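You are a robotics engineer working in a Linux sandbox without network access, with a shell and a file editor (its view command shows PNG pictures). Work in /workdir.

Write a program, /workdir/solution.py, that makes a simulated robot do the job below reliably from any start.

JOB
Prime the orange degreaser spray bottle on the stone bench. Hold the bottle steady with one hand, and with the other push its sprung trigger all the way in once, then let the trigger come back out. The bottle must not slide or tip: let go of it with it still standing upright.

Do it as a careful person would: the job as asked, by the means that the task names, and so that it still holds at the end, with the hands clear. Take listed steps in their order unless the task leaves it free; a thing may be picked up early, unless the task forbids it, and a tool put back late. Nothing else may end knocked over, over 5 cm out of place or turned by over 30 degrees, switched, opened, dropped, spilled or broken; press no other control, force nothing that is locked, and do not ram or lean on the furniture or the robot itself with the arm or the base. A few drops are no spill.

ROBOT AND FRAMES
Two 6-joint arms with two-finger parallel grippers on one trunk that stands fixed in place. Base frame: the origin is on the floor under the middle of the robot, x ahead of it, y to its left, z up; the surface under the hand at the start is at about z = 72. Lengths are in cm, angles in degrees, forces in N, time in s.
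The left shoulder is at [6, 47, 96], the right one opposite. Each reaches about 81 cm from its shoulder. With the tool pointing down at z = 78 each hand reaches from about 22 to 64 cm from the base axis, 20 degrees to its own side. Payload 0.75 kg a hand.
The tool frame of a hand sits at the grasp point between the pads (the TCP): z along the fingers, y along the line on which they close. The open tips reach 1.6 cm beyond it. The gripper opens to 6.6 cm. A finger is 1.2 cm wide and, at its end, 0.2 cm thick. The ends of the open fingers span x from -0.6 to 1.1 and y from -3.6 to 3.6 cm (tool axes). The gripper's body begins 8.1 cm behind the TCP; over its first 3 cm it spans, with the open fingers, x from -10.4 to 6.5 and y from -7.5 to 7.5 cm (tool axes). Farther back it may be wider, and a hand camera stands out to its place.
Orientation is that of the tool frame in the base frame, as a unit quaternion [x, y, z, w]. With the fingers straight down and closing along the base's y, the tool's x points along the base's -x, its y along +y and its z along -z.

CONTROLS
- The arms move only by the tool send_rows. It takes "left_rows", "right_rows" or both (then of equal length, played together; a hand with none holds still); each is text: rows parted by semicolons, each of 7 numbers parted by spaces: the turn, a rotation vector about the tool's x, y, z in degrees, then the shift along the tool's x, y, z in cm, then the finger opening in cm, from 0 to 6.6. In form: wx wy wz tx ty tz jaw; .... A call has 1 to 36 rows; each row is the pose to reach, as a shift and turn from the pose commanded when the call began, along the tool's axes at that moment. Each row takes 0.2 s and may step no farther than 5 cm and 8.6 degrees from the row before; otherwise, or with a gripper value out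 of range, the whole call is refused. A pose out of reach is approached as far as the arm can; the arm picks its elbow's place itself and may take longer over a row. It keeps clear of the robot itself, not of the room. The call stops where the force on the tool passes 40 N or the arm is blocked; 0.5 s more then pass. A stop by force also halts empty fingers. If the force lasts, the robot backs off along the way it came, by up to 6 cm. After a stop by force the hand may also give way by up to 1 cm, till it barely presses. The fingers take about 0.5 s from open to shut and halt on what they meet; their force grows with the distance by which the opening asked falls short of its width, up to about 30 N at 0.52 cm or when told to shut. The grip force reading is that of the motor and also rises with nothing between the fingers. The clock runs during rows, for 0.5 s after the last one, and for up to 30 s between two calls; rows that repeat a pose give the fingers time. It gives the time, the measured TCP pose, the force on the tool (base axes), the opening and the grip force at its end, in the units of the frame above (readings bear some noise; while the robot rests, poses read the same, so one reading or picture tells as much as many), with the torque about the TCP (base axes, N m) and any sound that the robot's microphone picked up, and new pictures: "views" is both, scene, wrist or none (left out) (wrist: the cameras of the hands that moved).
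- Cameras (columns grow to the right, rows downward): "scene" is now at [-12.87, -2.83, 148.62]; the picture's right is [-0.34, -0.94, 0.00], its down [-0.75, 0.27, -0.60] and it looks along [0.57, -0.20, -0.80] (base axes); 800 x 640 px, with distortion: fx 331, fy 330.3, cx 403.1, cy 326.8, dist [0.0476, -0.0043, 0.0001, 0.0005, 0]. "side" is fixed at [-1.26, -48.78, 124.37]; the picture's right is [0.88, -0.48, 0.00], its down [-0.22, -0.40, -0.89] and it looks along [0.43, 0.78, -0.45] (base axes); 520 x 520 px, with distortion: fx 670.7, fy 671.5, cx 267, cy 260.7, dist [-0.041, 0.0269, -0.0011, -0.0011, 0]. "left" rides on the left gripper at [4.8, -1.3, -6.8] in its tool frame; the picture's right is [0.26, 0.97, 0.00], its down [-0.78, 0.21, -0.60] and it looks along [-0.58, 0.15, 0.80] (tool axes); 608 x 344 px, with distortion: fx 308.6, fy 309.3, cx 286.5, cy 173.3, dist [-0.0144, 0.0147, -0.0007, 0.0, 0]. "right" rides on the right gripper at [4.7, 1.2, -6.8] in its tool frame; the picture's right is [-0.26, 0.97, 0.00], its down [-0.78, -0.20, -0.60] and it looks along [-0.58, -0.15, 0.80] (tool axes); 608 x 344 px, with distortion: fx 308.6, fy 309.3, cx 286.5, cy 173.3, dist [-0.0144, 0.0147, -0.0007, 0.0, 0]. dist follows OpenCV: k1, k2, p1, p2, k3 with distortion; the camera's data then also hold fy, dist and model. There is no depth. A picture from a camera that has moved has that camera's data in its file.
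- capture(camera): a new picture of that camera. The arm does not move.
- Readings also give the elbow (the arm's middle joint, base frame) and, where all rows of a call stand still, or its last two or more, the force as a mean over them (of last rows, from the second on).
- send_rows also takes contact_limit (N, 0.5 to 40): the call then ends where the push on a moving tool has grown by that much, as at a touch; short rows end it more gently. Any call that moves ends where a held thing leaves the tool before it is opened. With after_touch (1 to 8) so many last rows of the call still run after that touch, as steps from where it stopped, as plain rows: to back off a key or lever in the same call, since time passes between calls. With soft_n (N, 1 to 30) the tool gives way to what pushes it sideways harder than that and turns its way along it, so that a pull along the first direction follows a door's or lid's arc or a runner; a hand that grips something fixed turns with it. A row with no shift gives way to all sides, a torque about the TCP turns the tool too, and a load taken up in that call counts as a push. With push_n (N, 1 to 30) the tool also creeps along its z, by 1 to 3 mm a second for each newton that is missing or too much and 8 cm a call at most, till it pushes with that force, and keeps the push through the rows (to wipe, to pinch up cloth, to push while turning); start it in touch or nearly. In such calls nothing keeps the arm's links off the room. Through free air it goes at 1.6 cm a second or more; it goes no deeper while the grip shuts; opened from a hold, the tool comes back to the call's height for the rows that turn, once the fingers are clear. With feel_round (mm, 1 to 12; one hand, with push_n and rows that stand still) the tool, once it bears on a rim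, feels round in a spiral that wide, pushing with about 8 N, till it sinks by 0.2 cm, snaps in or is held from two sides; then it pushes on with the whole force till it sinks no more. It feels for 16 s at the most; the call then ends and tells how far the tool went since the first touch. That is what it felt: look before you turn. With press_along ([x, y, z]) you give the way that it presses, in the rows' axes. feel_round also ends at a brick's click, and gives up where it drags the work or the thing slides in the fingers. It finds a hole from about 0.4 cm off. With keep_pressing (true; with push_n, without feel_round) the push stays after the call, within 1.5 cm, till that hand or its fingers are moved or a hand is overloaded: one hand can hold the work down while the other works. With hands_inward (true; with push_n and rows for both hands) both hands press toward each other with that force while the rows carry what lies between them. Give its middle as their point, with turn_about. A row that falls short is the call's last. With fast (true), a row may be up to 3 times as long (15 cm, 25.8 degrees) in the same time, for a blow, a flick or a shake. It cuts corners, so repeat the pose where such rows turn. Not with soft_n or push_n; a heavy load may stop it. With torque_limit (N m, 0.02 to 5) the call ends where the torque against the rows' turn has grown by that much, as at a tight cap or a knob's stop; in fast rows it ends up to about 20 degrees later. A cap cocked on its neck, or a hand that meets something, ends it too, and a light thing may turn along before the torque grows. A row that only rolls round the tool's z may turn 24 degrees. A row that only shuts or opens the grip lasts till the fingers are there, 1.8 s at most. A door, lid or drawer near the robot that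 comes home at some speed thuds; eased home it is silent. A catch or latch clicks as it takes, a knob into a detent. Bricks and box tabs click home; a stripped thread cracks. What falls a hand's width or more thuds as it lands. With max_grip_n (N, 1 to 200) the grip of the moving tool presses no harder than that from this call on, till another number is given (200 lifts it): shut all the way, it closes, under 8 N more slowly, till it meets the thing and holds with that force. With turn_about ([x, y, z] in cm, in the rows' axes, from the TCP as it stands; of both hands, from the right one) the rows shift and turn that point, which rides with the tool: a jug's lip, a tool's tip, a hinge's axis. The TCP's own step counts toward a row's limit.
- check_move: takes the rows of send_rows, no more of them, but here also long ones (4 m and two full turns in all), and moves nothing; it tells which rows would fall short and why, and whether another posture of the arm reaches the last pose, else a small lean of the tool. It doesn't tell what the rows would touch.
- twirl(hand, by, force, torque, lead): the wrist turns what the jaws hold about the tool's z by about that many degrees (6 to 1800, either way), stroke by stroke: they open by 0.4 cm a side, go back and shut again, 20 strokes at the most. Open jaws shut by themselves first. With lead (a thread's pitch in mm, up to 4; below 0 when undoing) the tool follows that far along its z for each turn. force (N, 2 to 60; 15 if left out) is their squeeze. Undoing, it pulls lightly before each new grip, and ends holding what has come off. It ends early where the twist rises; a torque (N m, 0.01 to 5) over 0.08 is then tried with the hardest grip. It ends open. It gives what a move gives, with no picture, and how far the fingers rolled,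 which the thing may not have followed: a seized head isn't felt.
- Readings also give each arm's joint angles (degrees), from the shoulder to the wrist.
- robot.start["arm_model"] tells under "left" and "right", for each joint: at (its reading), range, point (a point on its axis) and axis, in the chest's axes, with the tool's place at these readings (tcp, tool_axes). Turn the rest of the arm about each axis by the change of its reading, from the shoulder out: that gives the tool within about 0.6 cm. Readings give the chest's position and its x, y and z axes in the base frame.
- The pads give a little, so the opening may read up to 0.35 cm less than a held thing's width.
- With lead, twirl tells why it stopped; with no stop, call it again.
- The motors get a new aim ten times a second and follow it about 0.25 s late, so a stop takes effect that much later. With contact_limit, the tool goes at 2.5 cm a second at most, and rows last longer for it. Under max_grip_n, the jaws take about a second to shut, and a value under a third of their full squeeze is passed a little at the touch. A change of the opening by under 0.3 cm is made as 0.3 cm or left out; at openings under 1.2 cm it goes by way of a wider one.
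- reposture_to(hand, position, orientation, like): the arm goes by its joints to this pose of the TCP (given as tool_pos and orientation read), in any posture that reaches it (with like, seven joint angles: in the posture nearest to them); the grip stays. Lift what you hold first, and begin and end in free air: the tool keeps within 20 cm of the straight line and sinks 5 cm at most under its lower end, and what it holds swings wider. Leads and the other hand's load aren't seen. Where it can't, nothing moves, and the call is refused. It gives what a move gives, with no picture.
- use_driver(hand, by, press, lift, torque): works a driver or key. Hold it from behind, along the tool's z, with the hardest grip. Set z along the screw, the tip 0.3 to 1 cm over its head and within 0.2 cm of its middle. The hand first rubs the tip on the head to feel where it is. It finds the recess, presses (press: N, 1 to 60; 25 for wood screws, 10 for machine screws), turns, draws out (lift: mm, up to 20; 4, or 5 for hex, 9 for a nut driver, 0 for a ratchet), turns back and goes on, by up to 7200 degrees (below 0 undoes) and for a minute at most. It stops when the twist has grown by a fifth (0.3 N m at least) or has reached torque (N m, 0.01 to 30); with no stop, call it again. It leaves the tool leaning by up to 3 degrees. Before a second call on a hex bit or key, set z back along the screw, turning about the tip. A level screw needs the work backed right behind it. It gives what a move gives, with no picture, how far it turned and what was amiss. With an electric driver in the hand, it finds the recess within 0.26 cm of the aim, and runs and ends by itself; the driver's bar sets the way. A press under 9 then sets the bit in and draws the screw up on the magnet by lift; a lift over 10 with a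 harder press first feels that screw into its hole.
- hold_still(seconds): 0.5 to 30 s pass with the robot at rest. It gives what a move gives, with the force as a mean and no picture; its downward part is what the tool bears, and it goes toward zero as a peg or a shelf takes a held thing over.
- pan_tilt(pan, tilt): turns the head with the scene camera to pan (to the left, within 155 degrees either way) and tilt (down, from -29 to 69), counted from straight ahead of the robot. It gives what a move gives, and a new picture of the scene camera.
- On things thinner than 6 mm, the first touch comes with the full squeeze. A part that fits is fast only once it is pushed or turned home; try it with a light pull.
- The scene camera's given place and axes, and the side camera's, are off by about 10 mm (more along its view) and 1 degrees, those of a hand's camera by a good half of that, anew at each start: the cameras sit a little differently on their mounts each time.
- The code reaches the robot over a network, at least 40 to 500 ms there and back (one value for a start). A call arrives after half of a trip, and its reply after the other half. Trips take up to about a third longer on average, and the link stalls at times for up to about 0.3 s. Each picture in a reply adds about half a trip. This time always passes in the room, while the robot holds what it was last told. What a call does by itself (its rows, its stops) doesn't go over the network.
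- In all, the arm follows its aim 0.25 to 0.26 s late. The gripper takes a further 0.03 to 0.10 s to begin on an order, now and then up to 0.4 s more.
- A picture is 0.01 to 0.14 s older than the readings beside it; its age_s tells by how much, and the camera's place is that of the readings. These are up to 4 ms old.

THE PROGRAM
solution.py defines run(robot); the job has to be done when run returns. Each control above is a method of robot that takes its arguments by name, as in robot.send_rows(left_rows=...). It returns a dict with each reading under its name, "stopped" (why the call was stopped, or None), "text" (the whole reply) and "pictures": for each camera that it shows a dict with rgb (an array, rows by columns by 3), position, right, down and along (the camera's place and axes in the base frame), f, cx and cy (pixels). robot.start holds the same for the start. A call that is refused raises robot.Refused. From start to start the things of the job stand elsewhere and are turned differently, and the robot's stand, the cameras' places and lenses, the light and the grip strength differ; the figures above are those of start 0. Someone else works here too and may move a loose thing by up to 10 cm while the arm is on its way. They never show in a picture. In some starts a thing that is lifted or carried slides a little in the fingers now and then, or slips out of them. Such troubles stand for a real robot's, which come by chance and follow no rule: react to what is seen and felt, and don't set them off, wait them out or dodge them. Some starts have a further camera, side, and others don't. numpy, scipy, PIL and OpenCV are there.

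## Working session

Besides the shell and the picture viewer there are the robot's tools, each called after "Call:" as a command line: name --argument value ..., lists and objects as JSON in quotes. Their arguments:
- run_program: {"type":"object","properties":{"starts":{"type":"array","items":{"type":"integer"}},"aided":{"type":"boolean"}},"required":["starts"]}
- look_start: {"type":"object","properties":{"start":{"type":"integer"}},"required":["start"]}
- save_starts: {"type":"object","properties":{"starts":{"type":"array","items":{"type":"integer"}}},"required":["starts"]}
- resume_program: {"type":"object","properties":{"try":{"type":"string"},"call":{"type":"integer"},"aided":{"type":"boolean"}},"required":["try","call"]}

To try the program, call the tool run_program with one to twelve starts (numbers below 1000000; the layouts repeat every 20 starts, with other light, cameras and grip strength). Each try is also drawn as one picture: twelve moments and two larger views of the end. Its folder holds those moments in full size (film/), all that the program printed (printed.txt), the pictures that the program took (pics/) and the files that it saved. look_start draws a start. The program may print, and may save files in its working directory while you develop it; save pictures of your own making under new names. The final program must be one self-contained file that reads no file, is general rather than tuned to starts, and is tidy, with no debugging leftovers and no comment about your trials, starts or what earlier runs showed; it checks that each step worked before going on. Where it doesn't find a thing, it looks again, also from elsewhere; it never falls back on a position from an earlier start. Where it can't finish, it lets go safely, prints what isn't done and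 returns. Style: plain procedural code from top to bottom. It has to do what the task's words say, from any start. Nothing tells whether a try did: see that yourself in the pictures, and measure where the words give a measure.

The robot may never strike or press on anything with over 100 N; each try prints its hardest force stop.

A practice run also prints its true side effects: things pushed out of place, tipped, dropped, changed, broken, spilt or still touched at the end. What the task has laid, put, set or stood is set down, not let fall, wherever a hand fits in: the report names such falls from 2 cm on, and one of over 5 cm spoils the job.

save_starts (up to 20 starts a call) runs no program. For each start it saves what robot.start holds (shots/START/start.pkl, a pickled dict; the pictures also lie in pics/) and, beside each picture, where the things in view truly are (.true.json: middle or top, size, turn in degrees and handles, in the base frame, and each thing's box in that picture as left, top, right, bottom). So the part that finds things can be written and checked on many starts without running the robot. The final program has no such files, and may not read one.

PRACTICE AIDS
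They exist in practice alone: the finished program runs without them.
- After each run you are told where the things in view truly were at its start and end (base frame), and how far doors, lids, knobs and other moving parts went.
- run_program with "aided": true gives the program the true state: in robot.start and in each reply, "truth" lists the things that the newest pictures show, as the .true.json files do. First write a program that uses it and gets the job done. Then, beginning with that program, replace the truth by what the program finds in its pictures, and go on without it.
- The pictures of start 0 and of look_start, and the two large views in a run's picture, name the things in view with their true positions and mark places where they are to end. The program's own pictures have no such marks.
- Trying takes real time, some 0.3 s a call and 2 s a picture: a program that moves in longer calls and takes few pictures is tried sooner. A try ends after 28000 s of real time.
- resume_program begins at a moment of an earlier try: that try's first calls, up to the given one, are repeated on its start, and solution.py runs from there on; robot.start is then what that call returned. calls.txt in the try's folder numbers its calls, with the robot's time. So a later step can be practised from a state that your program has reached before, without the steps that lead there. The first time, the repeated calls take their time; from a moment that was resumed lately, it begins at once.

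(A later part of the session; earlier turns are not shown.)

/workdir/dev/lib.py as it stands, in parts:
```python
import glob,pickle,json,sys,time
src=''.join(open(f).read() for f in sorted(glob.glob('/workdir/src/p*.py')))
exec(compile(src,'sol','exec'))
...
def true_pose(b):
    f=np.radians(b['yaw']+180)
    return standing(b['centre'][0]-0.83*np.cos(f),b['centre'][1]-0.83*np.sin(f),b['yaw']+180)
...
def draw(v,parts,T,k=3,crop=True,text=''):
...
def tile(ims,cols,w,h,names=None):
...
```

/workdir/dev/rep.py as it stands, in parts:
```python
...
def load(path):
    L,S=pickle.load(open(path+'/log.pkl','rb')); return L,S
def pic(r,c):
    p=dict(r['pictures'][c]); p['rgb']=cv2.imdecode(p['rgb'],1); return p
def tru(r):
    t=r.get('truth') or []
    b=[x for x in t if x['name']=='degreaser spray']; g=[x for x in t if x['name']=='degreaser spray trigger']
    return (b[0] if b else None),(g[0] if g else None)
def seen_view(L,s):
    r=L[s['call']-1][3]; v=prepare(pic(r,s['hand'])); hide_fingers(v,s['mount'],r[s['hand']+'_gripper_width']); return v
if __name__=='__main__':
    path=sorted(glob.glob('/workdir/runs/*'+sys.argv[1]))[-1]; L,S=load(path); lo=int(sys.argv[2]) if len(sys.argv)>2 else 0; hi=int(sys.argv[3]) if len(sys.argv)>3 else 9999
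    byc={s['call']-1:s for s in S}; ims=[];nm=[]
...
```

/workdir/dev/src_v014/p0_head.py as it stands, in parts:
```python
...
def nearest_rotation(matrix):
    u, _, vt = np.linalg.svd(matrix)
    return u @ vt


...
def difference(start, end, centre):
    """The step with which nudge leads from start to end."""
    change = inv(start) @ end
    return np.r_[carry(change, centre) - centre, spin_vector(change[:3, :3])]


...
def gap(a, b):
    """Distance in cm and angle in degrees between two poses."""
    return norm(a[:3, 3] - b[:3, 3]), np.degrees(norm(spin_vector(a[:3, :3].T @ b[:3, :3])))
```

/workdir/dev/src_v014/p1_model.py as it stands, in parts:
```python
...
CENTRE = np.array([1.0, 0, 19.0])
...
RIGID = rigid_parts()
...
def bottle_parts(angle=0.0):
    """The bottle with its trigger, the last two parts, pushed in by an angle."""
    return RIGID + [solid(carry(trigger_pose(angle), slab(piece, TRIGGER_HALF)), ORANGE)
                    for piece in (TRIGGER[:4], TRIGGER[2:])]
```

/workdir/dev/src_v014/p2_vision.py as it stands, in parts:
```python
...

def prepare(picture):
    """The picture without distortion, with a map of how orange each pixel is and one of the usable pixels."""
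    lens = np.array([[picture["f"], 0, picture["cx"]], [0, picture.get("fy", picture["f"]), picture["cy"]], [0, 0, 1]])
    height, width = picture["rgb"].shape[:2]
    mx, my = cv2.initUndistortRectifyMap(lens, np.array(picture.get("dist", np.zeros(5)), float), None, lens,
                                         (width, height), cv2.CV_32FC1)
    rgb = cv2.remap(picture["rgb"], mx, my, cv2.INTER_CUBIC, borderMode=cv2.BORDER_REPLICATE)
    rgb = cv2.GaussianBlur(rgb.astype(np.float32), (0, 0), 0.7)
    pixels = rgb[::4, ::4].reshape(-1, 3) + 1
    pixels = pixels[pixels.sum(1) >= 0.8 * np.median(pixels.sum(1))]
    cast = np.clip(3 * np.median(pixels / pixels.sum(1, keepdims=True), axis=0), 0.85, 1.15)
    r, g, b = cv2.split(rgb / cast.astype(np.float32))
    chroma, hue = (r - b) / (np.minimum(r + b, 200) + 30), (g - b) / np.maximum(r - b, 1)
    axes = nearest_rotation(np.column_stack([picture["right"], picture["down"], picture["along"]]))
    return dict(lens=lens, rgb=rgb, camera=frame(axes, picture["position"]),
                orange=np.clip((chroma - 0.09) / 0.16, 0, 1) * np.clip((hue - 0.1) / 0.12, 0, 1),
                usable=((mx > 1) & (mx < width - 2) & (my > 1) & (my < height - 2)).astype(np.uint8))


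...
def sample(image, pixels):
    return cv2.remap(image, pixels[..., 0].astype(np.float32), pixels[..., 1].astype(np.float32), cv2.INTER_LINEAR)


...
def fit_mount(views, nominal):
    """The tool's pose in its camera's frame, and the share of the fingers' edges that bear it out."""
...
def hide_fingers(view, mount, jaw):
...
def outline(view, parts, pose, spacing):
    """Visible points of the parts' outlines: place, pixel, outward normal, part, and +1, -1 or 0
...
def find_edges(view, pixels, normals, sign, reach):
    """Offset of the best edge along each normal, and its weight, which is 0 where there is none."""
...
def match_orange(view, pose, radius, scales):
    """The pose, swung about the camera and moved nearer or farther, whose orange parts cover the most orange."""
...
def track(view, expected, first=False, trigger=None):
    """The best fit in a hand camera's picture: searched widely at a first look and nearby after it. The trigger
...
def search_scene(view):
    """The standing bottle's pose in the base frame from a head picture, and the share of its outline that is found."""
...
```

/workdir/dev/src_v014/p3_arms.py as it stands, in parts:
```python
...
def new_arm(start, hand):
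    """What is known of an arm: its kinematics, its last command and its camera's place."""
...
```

View /workdir/tmp/a.png

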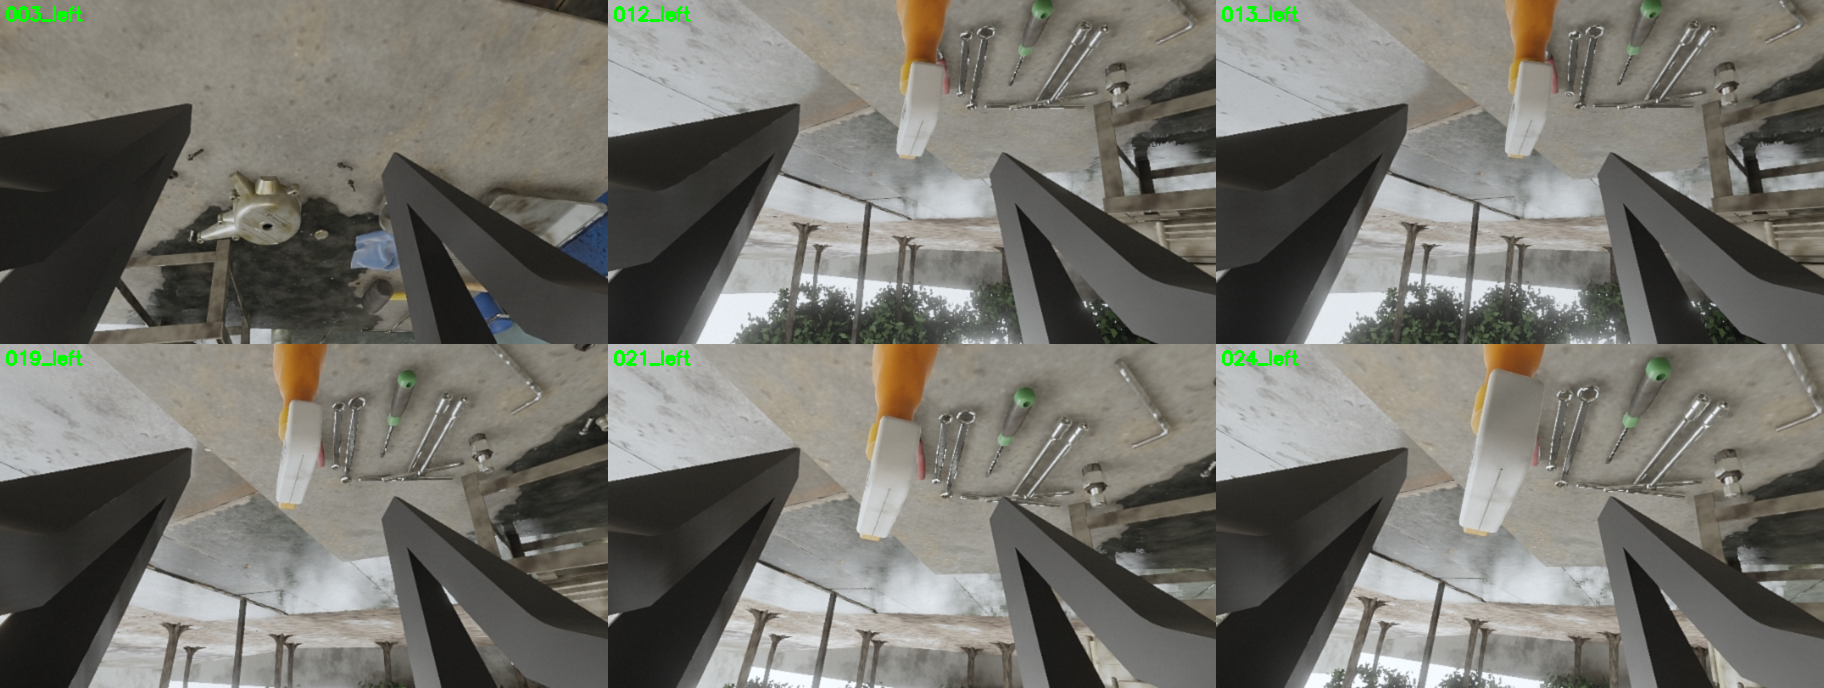

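```bash
cd /workdir/dev && cat > t31.py <<'EOF'
from rep import *
for run in sys.argv[1:]:
  for path in sorted(glob.glob('/workdir/runs/'+run+'*')):
    if not os.path.exists(path+'/log.pkl'): continue
    L,S=load(path); out=[]
    # split into approaches
    groups=[]
    for s in S:
        if s['first'] and (not groups or not groups[-1][-1]['first'] or groups[-1][-1]['hand']!=s['hand']): groups.append([])
        groups[-1].append(s)
    for g in groups:
        T=inv(g[-1]['pose'])@g[-1]['mount']; z=T[:3,2]; hd=np.degrees(np.arctan2(z[1],z[0])); pt=np.degrees(np.arcsin(-z[2]))
        push=[s for s in g if s['extra'] is not None]; rest=[s['share'] for s in g[1:] if s['extra'] is None]
        n=len(outline(seen_view(L,g[0]),bottle_parts(),g[0]['pose'],4.0)[0])
        t='%s h%4.0f p%2.0f 1st %.2f n%3d min %.2f'%(g[0]['hand'][0],hd,pt,g[0]['share'],n,min(rest) if rest else 0)
        if push: t+=' q %.2f t %.2f'%(min(s['share'] for s in push),min(s['extra'][1] for s in push))
        out.append(t)
    n=int(path.split('start')[1])
    print('%2d'%(n%20),path.split('/')[-1][:3],' | '.join(out))
EOF
python t31.py 012 013 015 | sort -n
```

```text
 0 013 r h-101 p71 1st 0.44 n112 min 0.46 | l h  -0 p50 1st 0.83 n130 min 0.81 | r h 129 p10 1st 0.79 n193 min 0.79 q 0.79 t 0.92
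 1 012 l h   3 p70 1st 0.84 n144 min 0.80 | r h 130 p10 1st 0.83 n199 min 0.85 q 0.82 t 0.87
 1 013 l h   1 p60 1st 0.34 n124 min 0.30 | r h 132 p11 1st 0.82 n215 min 0.84 q 0.82 t 0.91
 2 012 r h -35 p12 1st 0.92 n200 min 0.76 | l h 149 p10 1st 0.75 n164 min 0.74 q 0.68 t 0.80
 2 013 r h -35 p12 1st 0.91 n209 min 0.78 | l h 149 p 9 1st 0.76 n165 min 0.76 q 0.70 t 0.82
 3 012 l h  35 p12 1st 0.85 n181 min 0.74 | r h 148 p10 1st 0.70 n182 min 0.69 q 0.65 t 0.67
 3 015 l h  35 p12 1st 0.80 n175 min 0.77 | r h 157 p10 1st 0.70 n170 min 0.54 q 0.53 t 0.17 | l h  35 p12 1st 0.81 n182 min 0.77 | r h 150 p20 1st 0.71 n163 min 0.54 | l h  36 p12 1st 0.82 n182 min 0.77 | r h-149 p10 1st 0.79 n170 min 0.75 q 0.77 t 0.87
 4 013 r h  -1 p70 1st 0.86 n147 min 0.80 | l h-131 p11 1st 0.84 n191 min 0.83 q 0.79 t 0.88
 5 012 r h  -0 p39 1st 0.85 n122 min 0.88 | l h-119 p10 1st 0.88 n233 min 0.85 q 0.80 t 0.82
 6 012 l h  50 p12 1st 0.85 n191 min 0.67 | r h-129 p10 1st 0.80 n190 min 0.76 q 0.75 t 0.73
 7 013 l h  -1 p60 1st 0.91 n113 min 0.83 | r h 130 p10 1st 0.83 n209 min 0.85 q 0.82 t 0.92
 7 015 l h   0 p50 1st 0.85 n126 min 0.81 | r h 129 p10 1st 0.82 n202 min 0.82 q 0.83 t 0.91
 8 012 r h -36 p11 1st 0.84 n194 min 0.83 | l h 129 p10 1st 0.84 n197 min 0.77 q 0.77 t 0.91
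 9 013 l h   1 p60 1st 0.79 n139 min 0.52 | l h  -2 p61 1st 0.77 n149 min 0.75 | r h 132 p11 1st 0.82 n224 min 0.83 q 0.79 t 0.86
11 012 l h-176 p70 1st 0.81 n119 min 0.91 | r h-109 p11 1st 0.89 n221 min 0.81 q 0.78 t 0.62
12 013 r h -51 p12 1st 0.87 n191 min 0.78 | l h 130 p10 1st 0.85 n195 min 0.77 q 0.76 t 0.84
13 012 r h   0 p60 1st 0.81 n149 min 0.85 | l h-119 p10 1st 0.84 n206 min 0.81 q 0.81 t 0.90
14 012 r h -50 p12 1st 0.87 n190 min 0.78 | l h 119 p10 1st 0.85 n210 min 0.80 q 0.77 t 0.84
15 013 l h  -0 p51 1st 0.72 n147 min 0.74 | r h 139 p20 1st 0.77 n183 min 0.80 q 0.75 t 0.80
16 012 r h  -0 p60 1st 0.84 n150 min 0.90 | l h 149 p20 1st 0.87 n165 min 0.81 q 0.77 t 0.88
16 012 r h  -1 p59 1st 0.87 n158 min 0.89 | l h 149 p20 1st 0.85 n166 min 0.81 q 0.74 t 0.85
17 012 l h-179 p58 1st 0.68 n136 min 0.85 | r h-129 p10 1st 0.91 n184 min 0.85 q 0.83 t 0.84
18 013 l h  50 p13 1st 0.82 n180 min 0.70 | r h-131 p10 1st 0.86 n211 min 0.74 q 0.71 t 0.71
19 013 l h   0 p60 1st 0.33 n183 min 0.34 | r h 142 p11 1st 0.87 n182 min 0.83 q 0.80 t 0.91
```

```bash
cd /workdir/dev && cat > t32.py <<'EOF'
from rep import *
path=sorted(glob.glob('/workdir/runs/*'+sys.argv[1]))[-1]; L,S=load(path); byc={s['call']-1:s for s in S}
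ims=[];nm=[]
for i in map(int,sys.argv[2:]):
    s=byc[i]; v=seen_view(L,s)
    ims.append(draw(v,RIGID+s['parts'],s['pose'],3,True)); nm.append('%d %.2f'%(i,s['share']))
    v2=dict(v,rgb=np.repeat(v['orange'][...,None],3,2)*255); 
    if len(ims)==1:
        P,x,n,_,sg=outline(v,RIGID+s['parts'],s['pose'],3.0); a=np.maximum((x.min(0)-10),0).astype(int); b=(x.max(0)+10).astype(int)
        ims.append(cv2.resize(v2['rgb'].astype(np.uint8)[a[1]:b[1],a[0]:b[0]],None,fx=3,fy=3)); nm.append('orange')
cv2.imwrite('/workdir/tmp/a.png',tile(ims,4,460,900,nm))
EOF
python t32.py 015_start4063 35 50 101
```

```text
(no output)
```

View /workdir/tmp/a.png

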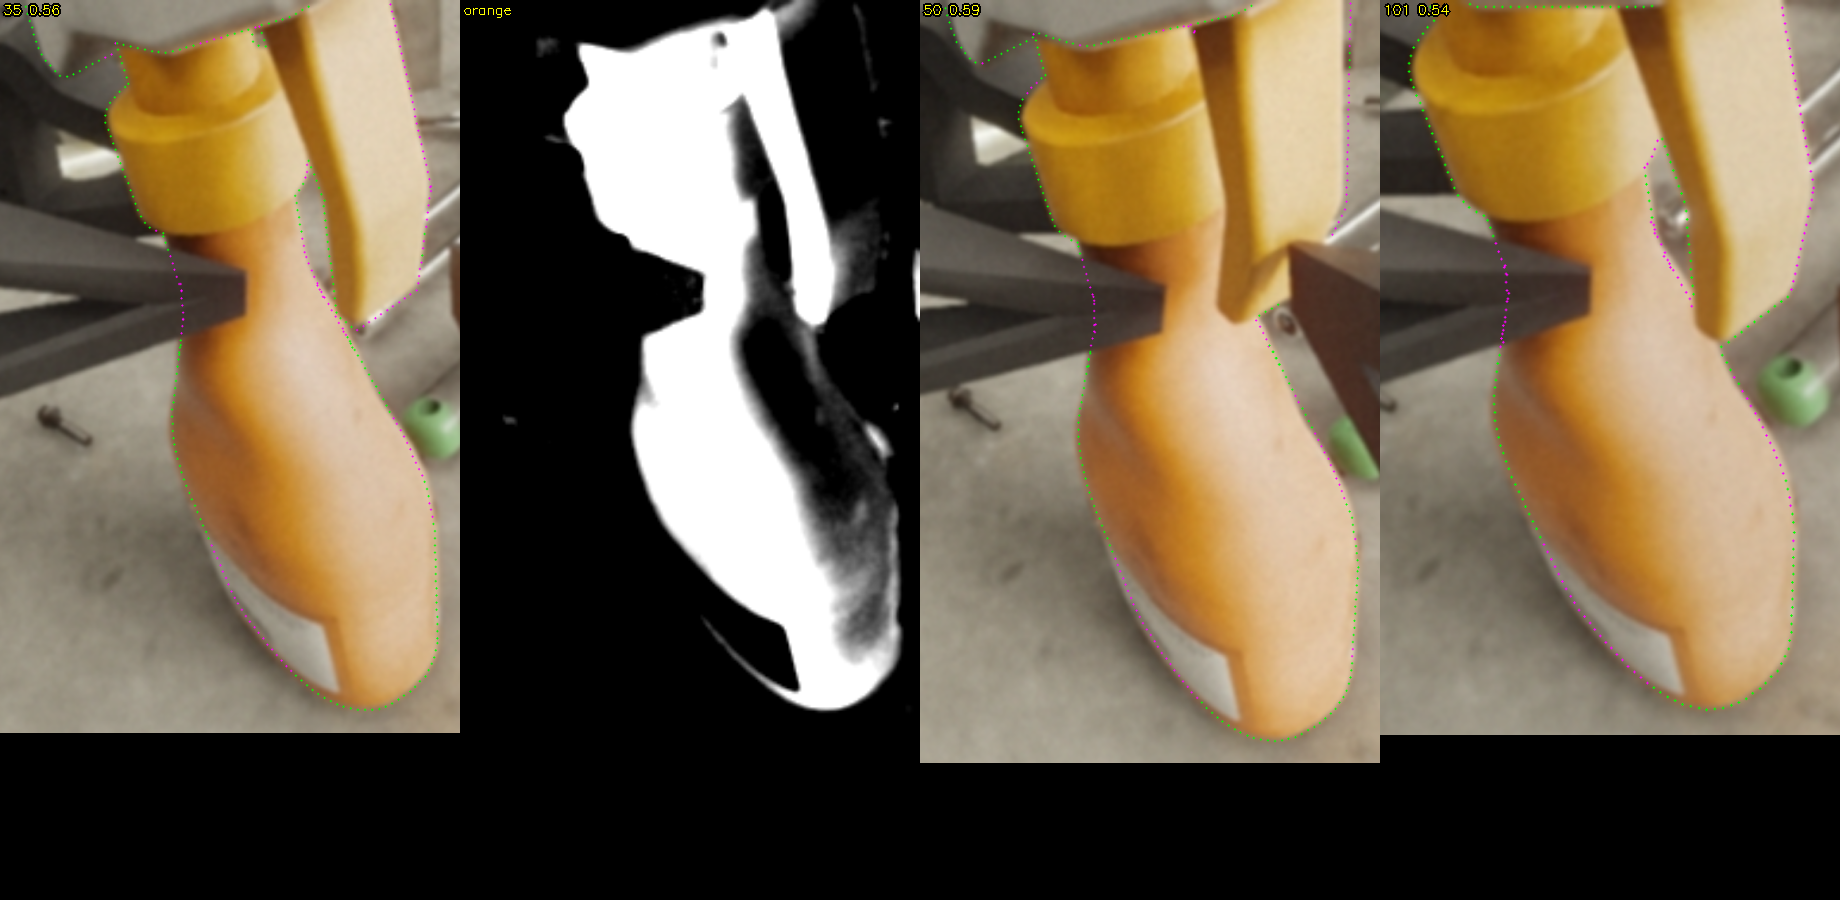

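```bash
cd /workdir/dev && cat > t33.py <<'EOF'
from rep import *
path=sorted(glob.glob('/workdir/runs/*015_start4063'))[-1]; L,S=load(path); byc={s['call']-1:s for s in S}
s=byc[35]; v=seen_view(L,s); rgb=v['rgb']
pixels = rgb[::4, ::4].reshape(-1, 3) + 1
pixels = pixels[pixels.sum(1) >= 0.8 * np.median(pixels.sum(1))]
cast = np.clip(3 * np.median(pixels / pixels.sum(1, keepdims=True), axis=0), 0.85, 1.15); print(cast)
P,x,n,part,sg=outline(v,RIGID+s['parts'],s['pose'],12.0)
off,wt=find_edges(v,x,n,sg,2)
for p,nn,k,g,w in zip(x,n,part,sg,wt):
    if g!=1: continue
    a=sample(rgb,(p-2*nn)[None,None])[0,0]; b=sample(rgb,(p+2*nn)[None,None])[0,0]
    f=lambda c:(lambda r,g,b:'%.2f %.2f'%((r-b)/(min(r+b,200)+30),(g-b)/max(r-b,1)))(*(c/cast))
    print(int(k),p.astype(int),a.astype(int),f(a),'|',b.astype(int),f(b),'%.1f'%w)
EOF
python t33.py
```

```text
[1.07 1.02 0.91]
0 [390 273] [215 182 140] 0.21 0.52 | [160 140 116] 0.10 0.45 0.9
0 [385 284] [209 174 129] 0.23 0.54 | [153 135 113] 0.08 0.45 1.1
0 [376 292] [195 153  97] 0.33 0.58 | [148 131 108] 0.09 0.51 1.0
0 [365 297] [179 133  77] 0.36 0.55 | [137 124 105] 0.06 0.49 1.1
0 [353 296] [163 112  60] 0.38 0.51 | [134 120  99] 0.07 0.56 1.0
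0 [343 291] [143 100  67] 0.26 0.42 | [118 104  86] 0.07 0.50 0.8
0 [333 284] [140 117  95] 0.11 0.39 | [114  98  81] 0.08 0.43 0.5
0 [325 275] [145 130 112] 0.05 0.40 | [98 80 63] 0.12 0.40 0.0
0 [317 266] [120 110  95] 0.03 0.44 | [97 77 59] 0.13 0.43 0.0
0 [310 256] [115 107  92] 0.03 0.61 | [99 83 67] 0.09 0.43 0.0
0 [304 246] [141 133 119] 0.01 -0.06 | [108  98  85] 0.03 0.40 0.0
0 [299 235] [138 128 111] 0.03 0.47 | [123 116 101] 0.01 0.79 0.0
0 [295 224] [137 102  72] 0.21 0.43 | [114 102  87] 0.04 0.45 0.8
0 [290 213] [144  99  65] 0.27 0.41 | [126 107  88] 0.09 0.39 0.7
0 [285 201] [144  97  61] 0.29 0.41 | [141 122 102] 0.08 0.36 0.9
0 [282 190] [139  90  55] 0.31 0.41 | [152 132 111] 0.09 0.39 1.2
0 [280 178] [135  90  56] 0.29 0.41 | [153 133 110] 0.10 0.42 1.1
0 [281 166] [134  99  73] 0.20 0.37 | [163 151 134] 0.02 0.25 1.1
0 [282 154] [127  96  73] 0.17 0.37 | [168 159 143] -0.00 -0.84 1.0
0 [284 143] [106  66  42] 0.30 0.36 | [122 104  90] 0.06 0.25 1.1
0 [354 142] [218 186 151] 0.16 0.45 | [159 132 109] 0.13 0.37 0.7
0 [360 152] [219 192 161] 0.12 0.44 | [166 151 132] 0.04 0.33 0.5
0 [366 163] [212 186 158] 0.11 0.36 | [148 131 112] 0.07 0.36 0.5
0 [372 173] [219 193 164] 0.11 0.35 | [131 110  92] 0.09 0.30 0.5
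0 [378 184] [220 193 164] 0.11 0.37 | [130 112  73] 0.18 0.71 0.0
0 [383 194] [219 193 163] 0.11 0.41 | [173 146 122] 0.12 0.35 0.0
0 [387 206] [220 192 161] 0.12 0.40 | [186 164 140] 0.08 0.35 0.5
0 [389 217] [217 188 153] 0.15 0.46 | [176 155 129] 0.10 0.46 0.7
0 [390 229] [210 179 142] 0.17 0.51 | [176 158 135] 0.07 0.45 0.7
0 [391 241] [210 179 139] 0.19 0.51 | [177 156 131] 0.09 0.44 0.7
0 [391 253] [209 177 138] 0.19 0.51 | [168 151 131] 0.06 0.30 0.7
0 [391 265] [211 175 133] 0.22 0.51 | [164 144 121] 0.09 0.41 0.9
1 [283 146] [114  77  53] 0.25 0.36 | [158 145 128] 0.03 0.34 1.2
1 [284 134] [63 51 46] 0.05 -0.05 | [62 52 44] 0.07 0.30 0.0
1 [342 120] [222 196 166] 0.11 0.42 | [158 132 109] 0.12 0.33 0.0
1 [348 130] [223 196 167] 0.11 0.38 | [178 134  84] 0.32 0.53 0.0
1 [354 141] [218 186 152] 0.16 0.43 | [159 131 107] 0.14 0.36 0.6
2 [284 132] [63 52 45] 0.06 0.15 | [63 52 45] 0.07 0.18 0.0
2 [284 120] [56 46 40] 0.07 0.15 | [58 48 42] 0.06 0.17 0.0
2 [338 111] [220 194 166] 0.10 0.37 | [174 159 140] 0.04 0.28 0.0
2 [343 122] [221 195 165] 0.11 0.41 | [175 148 125] 0.12 0.31 0.0
3 [284 122] [57 47 41] 0.07 0.24 | [55 45 39] 0.06 0.21 0.0
3 [281 111] [77 68 59] 0.04 0.25 | [79 69 61] 0.04 0.10 0.0
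3 [277  99] [76 46 27] 0.32 0.39 | [177 168 151] -0.00 -0.76 1.2
3 [332  86] [216 182 139] 0.21 0.54 | [179 164 144] 0.04 0.30 0.8
3 [334  98] [220 190 158] 0.14 0.42 | [187 174 155] 0.02 0.25 0.0
4 [334  77] [226 206 171] 0.10 0.62 | [155 138 118] 0.07 0.43 0.4
4 [270  93] [118  76  28] 0.46 0.55 | [39 30 23] 0.12 0.36 1.0
4 [264  83] [133  89  36] 0.44 0.57 | [54 44 33] 0.12 0.45 1.2
4 [260  72] [141  97  39] 0.43 0.58 | [76 66 52] 0.09 0.57 1.1
4 [256  60] [135  95  40] 0.41 0.60 | [106  97  84] 0.03 0.48 1.2
4 [252  49] [141 102  37] 0.44 0.66 | [39 32 24] 0.11 0.46 1.1
4 [257  39] [150 112  52] 0.36 0.63 | [98 91 81] 0.01 -0.26 1.2
5 [259  27] [144  92  28] 0.53 0.58 | [110  99  86] 0.04 0.35 1.2
5 [314  15] [219 193 134] 0.25 0.74 | [158 136 105] 0.14 0.55 1.0
9 [340  73] [151 100  39] 0.46 0.57 | [153 131 108] 0.10 0.41 1.2
9 [319  17] [108  64  30] 0.41 0.45 | [164 142 104] 0.17 0.63 1.2
9 [374  11] [226 208 180] 0.06 0.51 | [150 128 105] 0.11 0.43 0.0
9 [376  23] [226 208 179] 0.06 0.52 | [149 130 105] 0.11 0.52 0.0
9 [379  35] [228 210 180] 0.07 0.54 | [151 132 106] 0.11 0.50 0.0
9 [382  46] [225 208 181] 0.05 0.51 | [176 162 143] 0.03 0.25 0.0
9 [384  58] [228 210 182] 0.06 0.46 | [151 133 114] 0.07 0.33 0.0
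9 [387  70] [225 207 178] 0.06 0.55 | [170 157 137] 0.04 0.35 0.0
10 [388  84] [219 199 170] 0.08 0.53 | [145 132 116] 0.04 0.25 0.0
10 [386  96] [221 202 169] 0.09 0.63 | [139 121 103] 0.07 0.34 0.0
10 [385 108] [222 204 169] 0.10 0.66 | [135 119 100] 0.07 0.42 0.4
10 [383 119] [196 178 146] 0.10 0.62 | [138 124 108] 0.05 0.36 0.0
10 [374 127] [212 199 172] 0.04 0.71 | [146 131 114] 0.05 0.38 0.0
10 [364 133] [225 210 179] 0.06 0.68 | [184 178 165] -0.04 -6.68 0.0
10 [354 135] [150 103  57] 0.34 0.50 | [194 162 132] 0.16 0.39 1.0
10 [348 126] [156 104  46] 0.42 0.54 | [211 181 151] 0.14 0.38 1.2
10 [347 114] [152 102  43] 0.43 0.56 | [157 137 117] 0.08 0.34 1.2
10 [345 102] [151 103  43] 0.43 0.57 | [182 170 152] 0.01 -0.06 1.2
10 [344  90] [152 104  42] 0.43 0.58 | [178 165 144] 0.04 0.42 1.2
```

```bash
cd /workdir/dev && nproc && ls ../runs/*/log.pkl | cut -d/ -f3 | cut -c1-3 | sort | uniq -c && cat > t34.py <<'EOF'
from rep import *
from multiprocessing import Pool
def one(path):
    L,S=load(path); out=[]
    for s in S[::2]:
        if s['share']<0.53 or 'parts' not in s: continue
        v=seen_view(L,s); rgb=v['rgb']
        pixels = rgb[::4, ::4].reshape(-1, 3) + 1
        pixels = pixels[pixels.sum(1) >= 0.8 * np.median(pixels.sum(1))]
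        med=np.median(pixels,axis=0); cast = np.clip(3 * np.median(pixels / pixels.sum(1, keepdims=True), axis=0), 0.85, 1.15)
        P,x,n,part,sg=outline(v,RIGID+s['parts'],s['pose'],5.0)
        if len(x)<10: continue
        a=sample(rgb,(x-2*n)[:,None])[:,0]; b=sample(rgb,(x+2*n)[:,None])[:,0]
        out.append(dict(path=path,call=s['call'],a=a,b=b,sg=sg,part=part,cast=cast,med=med,pix=pixels[::20].copy(),P=P))
    return out
if __name__=='__main__':
    paths=[p[:-8] for p in sorted(glob.glob('/workdir/runs/01[0-9]*/log.pkl'))]
    R=sum(Pool(4).map(one,paths),[]); pickle.dump(R,open('/workdir/tmp/cols.pkl','wb')); print(len(paths),len(R))
EOF
time python t34.py
```

```text
2
      1 002
      3 003
      1 004
      1 005
      4 006
      4 007
      3 008
      9 009
     12 010
     12 011
     12 012
     10 013
      2 015
48 722
real	0m18.874s
user	0m35.462s
sys	0m1.340s
```

```bash
cd /workdir/dev && cat > t35.py <<'EOF'
import pickle,numpy as np,itertools,cv2
R=pickle.load(open('/workdir/tmp/cols.pkl','rb'))
def old(c,r):
    R_,g,b=(c/r['cast']).T; ch=(R_-b)/(np.minimum(R_+b,200)+30); hue=(g-b)/np.maximum(R_-b,1)
    return np.clip((ch-.09)/.16,0,1)*np.clip((hue-.1)/.12,0,1)
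def mk(a,c,lo,w):
    def f(col,r):
        lg=lambda x:np.log((x+a)/(c-x))
        m=np.median(lg(r['pix'])-lg(r['pix']).mean(1,keepdims=True),axis=0); R_,g,b=(lg(col)-m).T
        return np.clip((R_-b-lo)/w,0,1)*np.clip(((g-b)/np.maximum(R_-b,.01)-.1)/.12,0,1)
    return f
def mk2(a,c,lo,w):
    def f(col,r):
        lg=lambda x:np.log((x+a)/np.maximum(c-x,15))
        R_,g,b=lg(col/r['cast']).T
        return np.clip((R_-b-lo)/w,0,1)*np.clip(((g-b)/np.maximum(R_-b,.01)-.1)/.12,0,1)
    return f
def ev(f,name):
    hit=[];wh=[];bg=[]
    for r in R:
        o=r['sg']==1; w=(r['part']==6)|(r['part']==7); A=f(r['a'],r);B=f(r['b'],r)
        hit.append(((A-B)[o]>.2).mean() if o.sum()>10 else np.nan); wh.append((A[w&(r['sg']==0)]>.3).mean() if (w&(r['sg']==0)).sum()>10 else np.nan); bg.append((B[r['sg']>=0]>.35).mean())
    q=lambda v,p:'%.3f/%.2f/%.2f'%(np.nanmean(v),*np.nanpercentile(v,p))
    print(name,'hit',q(hit,[5,0.5]),'white',q(wh,[95,99.5]),'bg',q(bg,[95,99.5]))
ev(old,'old')
for a,c in ((15,400),(15,300),(15,270),(30,270),(30,300),(15,260)):
    k=1/(130+a)+1/(c-130)
    for lo,w in ((21,37),(16,37),(26,37)):
        ev(mk(a,c,lo*k,w*k),f'A a{a} c{c} lo{lo}')
for a,c in ((15,300),(15,260),(30,260)):
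    k=1/(130+a)+1/(c-130)
    for lo,w in ((21,37),(16,37)): ev(mk2(a,c,lo*k,w*k),f'B a{a} c{c} lo{lo}')
EOF
time python t35.py
```

```text
old hit 0.873/0.68/0.40 white 0.026/0.12/0.46 bg 0.090/0.22/0.27
A a15 c400 lo21 hit 0.878/0.68/0.40 white 0.020/0.10/0.30 bg 0.080/0.19/0.23
A a15 c400 lo16 hit 0.877/0.72/0.40 white 0.035/0.17/0.47 bg 0.112/0.25/0.28
A a15 c400 lo26 hit 0.873/0.65/0.40 white 0.012/0.08/0.15 bg 0.057/0.15/0.20
A a15 c300 lo21 hit 0.887/0.74/0.42 white 0.016/0.09/0.21 bg 0.075/0.17/0.22
A a15 c300 lo16 hit 0.885/0.75/0.45 white 0.026/0.13/0.43 bg 0.106/0.22/0.27
A a15 c300 lo26 hit 0.880/0.72/0.40 white 0.009/0.06/0.14 bg 0.053/0.14/0.19
A a15 c270 lo21 hit 0.887/0.74/0.46 white 0.015/0.08/0.24 bg 0.074/0.17/0.21
A a15 c270 lo16 hit 0.887/0.76/0.47 white 0.023/0.12/0.39 bg 0.104/0.21/0.25
A a15 c270 lo26 hit 0.880/0.73/0.42 white 0.008/0.06/0.12 bg 0.052/0.14/0.18
A a30 c270 lo21 hit 0.885/0.74/0.46 white 0.013/0.07/0.21 bg 0.071/0.16/0.20
A a30 c270 lo16 hit 0.887/0.76/0.47 white 0.021/0.11/0.35 bg 0.099/0.20/0.24
A a30 c270 lo26 hit 0.876/0.73/0.43 white 0.008/0.06/0.13 bg 0.049/0.13/0.17
A a30 c300 lo21 hit 0.886/0.74/0.43 white 0.015/0.08/0.21 bg 0.070/0.16/0.21
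A a30 c300 lo16 hit 0.887/0.75/0.45 white 0.024/0.12/0.40 bg 0.100/0.20/0.25
A a30 c300 lo26 hit 0.878/0.72/0.40 white 0.008/0.06/0.12 bg 0.049/0.13/0.18
A a15 c260 lo21 hit 0.887/0.75/0.47 white 0.015/0.08/0.21 bg 0.075/0.17/0.21
A a15 c260 lo16 hit 0.888/0.76/0.49 white 0.024/0.12/0.37 bg 0.105/0.21/0.25
A a15 c260 lo26 hit 0.879/0.73/0.44 white 0.009/0.06/0.13 bg 0.053/0.13/0.18
B a15 c300 lo21 hit 0.879/0.70/0.40 white 0.025/0.12/0.43 bg 0.086/0.21/0.25
B a15 c300 lo16 hit 0.875/0.72/0.40 white 0.041/0.20/0.52 bg 0.122/0.26/0.31
B a15 c260 lo21 hit 0.885/0.73/0.40 white 0.023/0.09/0.47 bg 0.084/0.19/0.24
B a15 c260 lo16 hit 0.880/0.73/0.45 white 0.037/0.17/0.50 bg 0.120/0.25/0.30
B a30 c260 lo21 hit 0.887/0.73/0.40 white 0.021/0.09/0.42 bg 0.079/0.18/0.23
B a30 c260 lo16 hit 0.883/0.74/0.45 white 0.034/0.17/0.53 bg 0.114/0.23/0.29
real	0m2.765s
user	0m2.819s
sys	0m0.044s
```

```bash
cd /workdir && grep -n "def prepare" -A 18 src/*.py | head -30 && cat > dev/t36.py <<'EOF'
# re-track all logged sights with the current source
from rep import *
from multiprocessing import Pool
cv2.setNumThreads(1)
def one(path):
    L,S=load(path); out=[]; last=0
    for s in S:
        v=seen_view(L,s); trig=None if s['extra'] is None else last
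        if s['extra'] is not None and s is S[-1]: trig=2
        f=track(v,s['expected'],s['first'],trig); last=0 if s['extra'] is None else s['extra'][0]
        b,g=tru(L[s['call']-1][3]); d=difference(s['pose'],f['pose'],CENTRE)
        out.append((path.split('/')[-1],s['call']-1,s['first'],s['share'],f['share'],norm(d[:3]),None if trig is None else (s['extra'][0],f['angle'],g['now'] if g else np.nan,s['extra'][1],f['trigger_share'])))
    return out
if __name__=='__main__':
    paths=[p[:-8] for r in sys.argv[1:] for p in sorted(glob.glob('/workdir/runs/%s*/log.pkl'%r))]
    R=sum(Pool(2).map(one,paths),[]); pickle.dump(R,open('/workdir/tmp/retrack.pkl','wb'))
    good=[r for r in R if r[3]>0.5]; a=np.array([r[3:6] for r in good])
    print(len(good),'share old',np.percentile(a[:,0],[0,1,5,50]),'new',np.percentile(a[:,1],[0,1,5,50]),'move',np.percentile(a[:,2],[50,95,100]))
    t=np.array([r[6] for r in good if r[6]]); t=t[~np.isnan(t[:,2])]
    print('angle err old',np.percentile(t[:,0]-t[:,2],[0,5,50,95,100]),'new',np.percentile(t[:,1]-t[:,2],[0,5,50,95,100]))
    e=t[t[:,2]>19.95]; print('at stop old',np.percentile(e[:,0],[0,5,50,95,100]),'new',np.percentile(e[:,1],[0,5,50,95,100]))
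    print('tshare old',np.percentile(t[:,3],[0,1,5,50]),'new',np.percentile(t[:,4],[0,1,5,50]))
    for r in R:
        if r[4]<0.66 or r[5]>0.5: print(r[0],r[1],r[2],'%.2f %.2f d%.1f'%r[3:6],r[6] and np.round(r[6],2))
EOF
python - <<'EOF'
import glob
f=[p for p in glob.glob('/workdir/src/p*.py') if 'def prepare' in open(p).read()][0]; s=open(f).read()
old=s[s.index("    pixels = rgb[::4, ::4].reshape(-1, 3) + 1"):s.index("    axes = nearest_rotation(np.column_stack([picture")]
new='''    light = np.log((rgb + 20) / (270 - rgb))  # roughly undoes the camera's tone curve, so that glare keeps its hue
    pixels = light[::4, ::4].reshape(-1, 3)
    pixels = pixels[pixels.mean(1) >= np.median(pixels.mean(1)) - 0.4]
    r, g, b = cv2.split(light - np.median(pixels - pixels.mean(1, keepdims=True), axis=0).clip(-0.4, 0.4))
    hue = (g - b) / np.maximum(r - b, 0.01)
'''
s=s.replace(old,new).replace("np.clip((chroma - 0.09) / 0.16, 0, 1)","np.clip((r - b - 0.29) / 0.5, 0, 1)")
open(f,'w').write(s)
EOF
cd dev && time python t36.py 012 013 015
```

```text
src/p2_vision.py:3:def prepare(picture):
src/p2_vision.py-4-    """The picture without distortion, with a map of how orange each pixel is and one of the usable pixels."""
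src/p2_vision.py-5-    lens = np.array([[picture["f"], 0, picture["cx"]], [0, picture.get("fy", picture["f"]), picture["cy"]], [0, 0, 1]])
src/p2_vision.py-6-    height, width = picture["rgb"].shape[:2]
src/p2_vision.py-7-    mx, my = cv2.initUndistortRectifyMap(lens, np.array(picture.get("dist", np.zeros(5)), float), None, lens,
src/p2_vision.py-8-                                         (width, height), cv2.CV_32FC1)
src/p2_vision.py-9-    rgb = cv2.remap(picture["rgb"], mx, my, cv2.INTER_CUBIC, borderMode=cv2.BORDER_REPLICATE)
src/p2_vision.py-10-    rgb = cv2.GaussianBlur(rgb.astype(np.float32), (0, 0), 0.7)
src/p2_vision.py-11-    pixels = rgb[::4, ::4].reshape(-1, 3) + 1
src/p2_vision.py-12-    pixels = pixels[pixels.sum(1) >= 0.8 * np.median(pixels.sum(1))]
src/p2_vision.py-13-    cast = np.clip(3 * np.median(pixels / pixels.sum(1, keepdims=True), axis=0), 0.85, 1.15)
src/p2_vision.py-14-    r, g, b = cv2.split(rgb / cast.astype(np.float32))
src/p2_vision.py-15-    chroma, hue = (r - b) / (np.minimum(r + b, 200) + 30), (g - b) / np.maximum(r - b, 1)
src/p2_vision.py-16-    axes = nearest_rotation(np.column_stack([picture["right"], picture["down"], picture["along"]]))
src/p2_vision.py-17-    return dict(lens=lens, rgb=rgb, camera=frame(axes, picture["position"]),
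src/p2_vision.py-18-                orange=np.clip((chroma - 0.09) / 0.16, 0, 1) * np.clip((hue - 0.1) / 0.12, 0, 1),
src/p2_vision.py-19-                usable=((mx > 1) & (mx < width - 2) & (my > 1) & (my < height - 2)).astype(np.uint8))
src/p2_vision.py-20-
src/p2_vision.py-21-
725 share old [0.52 0.57 0.69 0.81] new [0.52 0.67 0.73 0.82] move [0.01 0.08 0.97]
angle err old [-0.54 -0.02  0.36  0.82  1.82] new [-0.54 -0.    0.33  0.83  1.82]
at stop old [19.87 19.98 20.37 20.94 20.97] new [19.78 19.98 20.34 20.78 20.92]
tshare old [0.17 0.43 0.71 0.91] new [0.62 0.66 0.78 0.92]
012_start57 9 True 0.68 0.88 d1.0 None
012_start83 46 False 0.67 0.65 d0.0 [13.32 13.26 11.5   0.73  0.72]
012_start83 48 False 0.67 0.64 d0.0 [17.21 17.01 15.8   0.77  0.75]
012_start83 50 False 0.65 0.64 d0.0 [18.83 18.66 18.1   0.77  0.78]
012_start83 52 False 0.66 0.64 d0.0 [20.46 20.3  20.    0.77  0.82]
012_start83 54 False 0.65 0.65 d0.0 [20.52 20.34 20.    0.76  0.83]
013_start200 9 True 0.44 0.47 d0.5 None
013_start200 10 True 0.46 0.38 d1.5 None
013_start221 9 True 0.34 0.34 d0.4 None
013_start221 10 True 0.30 0.30 d2.2 None
013_start264 9 True 0.86 0.91 d0.9 None
013_start264 10 True 0.85 0.91 d0.8 None
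013_start309 30 False 0.52 0.52 d0.0 None
013_start309 31 False 0.54 0.54 d0.0 None
013_start399 9 True 0.33 0.31 d0.1 None
013_start399 10 True 0.34 0.34 d0.1 None
real	5m11.814s
user	10m17.250s
sys	0m1.419s
```

```bash
cd /workdir/dev && cat t25.py; cat ../runs/014_start4147/pics/012_left.json | head -50 | tr -d '\n '
```

```text
from rep import *
from multiprocessing import Pool
cv2.setNumThreads(1)
def one(path):
    L,S=load(path); st=dict(L[0][3]); st['pictures']={c:pic(L[0][3],c) for c in st['pictures']}; o=[path.split('/')[-1].ljust(16)]
    for h in HANDS:
        arm=new_arm(st,h); views=[prepare(st['pictures'][h])]+[prepare(pic(x[3],h)) for x in L if 'calibrate>hand_picture' in x[0] and h in x[3]['pictures']]
        m,q=fit_mount(views,arm['mount']); o.append('%s n%d q%.2f'%(h[0],len(views),q))
    for x in L:
        if x[1]=='pan_tilt':
            v=prepare(pic(x[3],'scene')); b,q=search_scene(v); t=true_pose(tru(x[3])[0])
            o.append('| %.2f n%d e%.1f %.0f'%(q,len(outline(v,bottle_parts(),inv(v['camera'])@b,2.0)[0]),*gap(b,t)))
    return ' '.join(o)
if __name__=='__main__':
    for r in Pool(2).map(one,sorted(sum((glob.glob('/workdir/runs/'+a) for a in sys.argv[1:]),[]))): print(r)
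{"position":[24.99,12.52,104.42],"right":[0.4353,0.8907,-0.1308],"down":[0.3916,-0.0565,0.9184],"along":[0.8106,-0.4511,-0.3734],"f":308.6,"cx":286.5,"cy":173.3,"fy":309.3,"dist":[-0.0144,0.0147,-0.0007,0.0,0],"model":"radial","age_s":0.046}
```

```bash
cd /workdir/dev && cat > t37.py <<'EOF'
from rep import *
def fpic(run,n):
    p=json.load(open(f'/workdir/runs/{run}/pics/{n}.json')); p['rgb']=cv2.imread(f'/workdir/runs/{run}/pics/{n}.png')[...,::-1].copy(); return p
if __name__=='__main__':
    L,S=load('/workdir/runs/015_start4147'); st=dict(L[0][3]); st['pictures']={c:pic(L[0][3],c) for c in st['pictures']}
    arm=new_arm(st,'left'); nominal=arm['mount']; run='014_start4147'
    m,q=fit_mount([prepare(fpic(run,'000_left')),prepare(fpic(run,'003_left'))],nominal); print(q)
    ims=[];nm=[]
    for sc,ns in (('009_scene',['012_left','013_left']),('016_scene',['019_left'])):
        b,q=search_scene(prepare(fpic(run,sc))); print(q,gap(b,true_pose(tru(L[0][3])[0])))
        for n in ns:
            v=prepare(fpic(run,n)); hide_fingers(v,m,6.6); tool=v['camera']@nominal; e=m@inv(tool)@b
            f=track(v,e,True); d=difference(e,f['pose'],CENTRE); print(n,f['share'],len(outline(v,bottle_parts(),f['pose'],4.0)[0]),d[:3],np.degrees(d[3:]))
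            for T in (e,match_orange(v,e,140,(0.75, 0.87, 1, 1.13, 1.27)),f['pose']): ims.append(draw(v,bottle_parts(),T,2,False)[:400,300:900]); nm.append(n)
    cv2.imwrite('/workdir/tmp/a.png',tile(ims,3,540,360,nm))
EOF
python t37.py; python t25.py '012*' '013*' '015*' | cut -c1-120
```

```text
0.9814814814814815
0.8569396527217759 (np.float64(1.6556589166288853), np.float64(0.8495285709367085))
012_left 0.883543455577616 125 [-2.28  3.51 -2.14] [-3.69  3.48  6.18]
013_left 0.8613507504778997 123 [-2.31  3.51 -2.13] [-3.69  3.47  6.16]
0.8563746489445152 (np.float64(1.6596002985120373), np.float64(0.8406962331335762))
019_left 0.9267619029828938 130 [-2.66  2.33 -1.61] [-4.29  4.04  4.94]
012_start1013    l n2 q1.00 r n2 q0.89 | 0.87 n133 e2.4 1 | 0.87 n134 e2.2 0
012_start106     l n2 q1.00 r n2 q1.00 | 0.85 n157 e0.8 1 | 0.85 n156 e0.9 1
012_start128     l n2 q0.99 r n2 q1.00 | 0.84 n143 e0.9 0 | 0.85 n143 e0.8 0
012_start176     l n2 q0.98 r n2 q0.91 | 0.93 n167 e2.8 0 | 0.93 n164 e2.7 2
012_start25005   l n2 q0.98 r n2 q1.00 | 0.91 n148 e1.8 0 | 0.91 n148 e1.8 0
012_start34      l n2 q1.00 r n2 q1.00 | 0.91 n140 e1.9 1 | 0.91 n142 e1.9 1
012_start41      l n2 q0.97 r n2 q1.00 | 0.94 n171 e1.8 0 | 0.95 n171 e1.9 0
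012_start57      l n2 q0.99 r n2 q1.00 | 0.81 n130 e1.1 0 | 0.82 n129 e1.3 1
012_start62      l n2 q0.99 r n2 q1.00 | 0.93 n144 e2.7 1 | 0.93 n144 e2.7 1
012_start71      l n2 q0.97 r n2 q1.00 | 0.92 n121 e1.0 1 | 0.93 n121 e1.1 2
012_start730016  l n2 q1.00 r n2 q0.99 | 0.93 n151 e2.0 2 | 0.92 n153 e2.0 1
012_start83      l n2 q0.99 r n2 q0.82 | 0.85 n147 e1.6 1 | 0.85 n147 e1.6 1
013_start200     l n2 q0.97 r n2 q1.00 | 0.87 n164 e2.1 1 | 0.88 n164 e2.1 1 | 0.88 n164 e2.0 1
013_start221     l n2 q0.95 r n2 q1.00 | 0.91 n190 e0.3 0 | 0.91 n191 e0.3 0 | 0.92 n193 e0.4 0
013_start242     l n2 q1.00 r n2 q1.00 | 0.92 n181 e1.7 2 | 0.92 n181 e1.7 2
013_start264     l n2 q1.00 r n2 q1.00 | 0.94 n150 e1.4 2 | 0.94 n150 e1.4 2 | 0.95 n150 e1.3 3
013_start287     l n2 q1.00 r n2 q1.00 | 0.91 n172 e0.8 0 | 0.91 n172 e0.9 0 | 0.91 n172 e0.8 0
013_start309     l n2 q0.84 r n2 q1.00 | 0.94 n147 e1.4 1 | 0.94 n147 e1.4 2 | 0.94 n147 e1.5 0 | 0.93 n145 e1.5 0
013_start332     l n2 q0.99 r n2 q1.00 | 0.92 n171 e1.6 0 | 0.91 n171 e1.6 1
013_start355     l n2 q0.97 r n2 q1.00 | 0.94 n146 e1.6 1 | 0.94 n146 e1.8 0
013_start378     l n2 q0.98 r n2 q1.00 | 0.87 n178 e0.5 1 | 0.87 n178 e0.4 1
013_start399     l n2 q0.94 r n2 q1.00 | 0.94 n160 e3.7 1 | 0.94 n159 e3.7 1 | 0.94 n159 e3.7 1
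015_start4063    l n2 q1.00 r n2 q1.00 | 0.82 n141 e4.2 1 | 0.82 n141 e4.0 1 | 0.82 n141 e4.0 1 | 0.83 n141 e4.0 1
015_start4147    l n2 q0.98 r n2 q1.00 | 0.86 n137 e1.7 1 | 0.82 n136 e1.7 3
```

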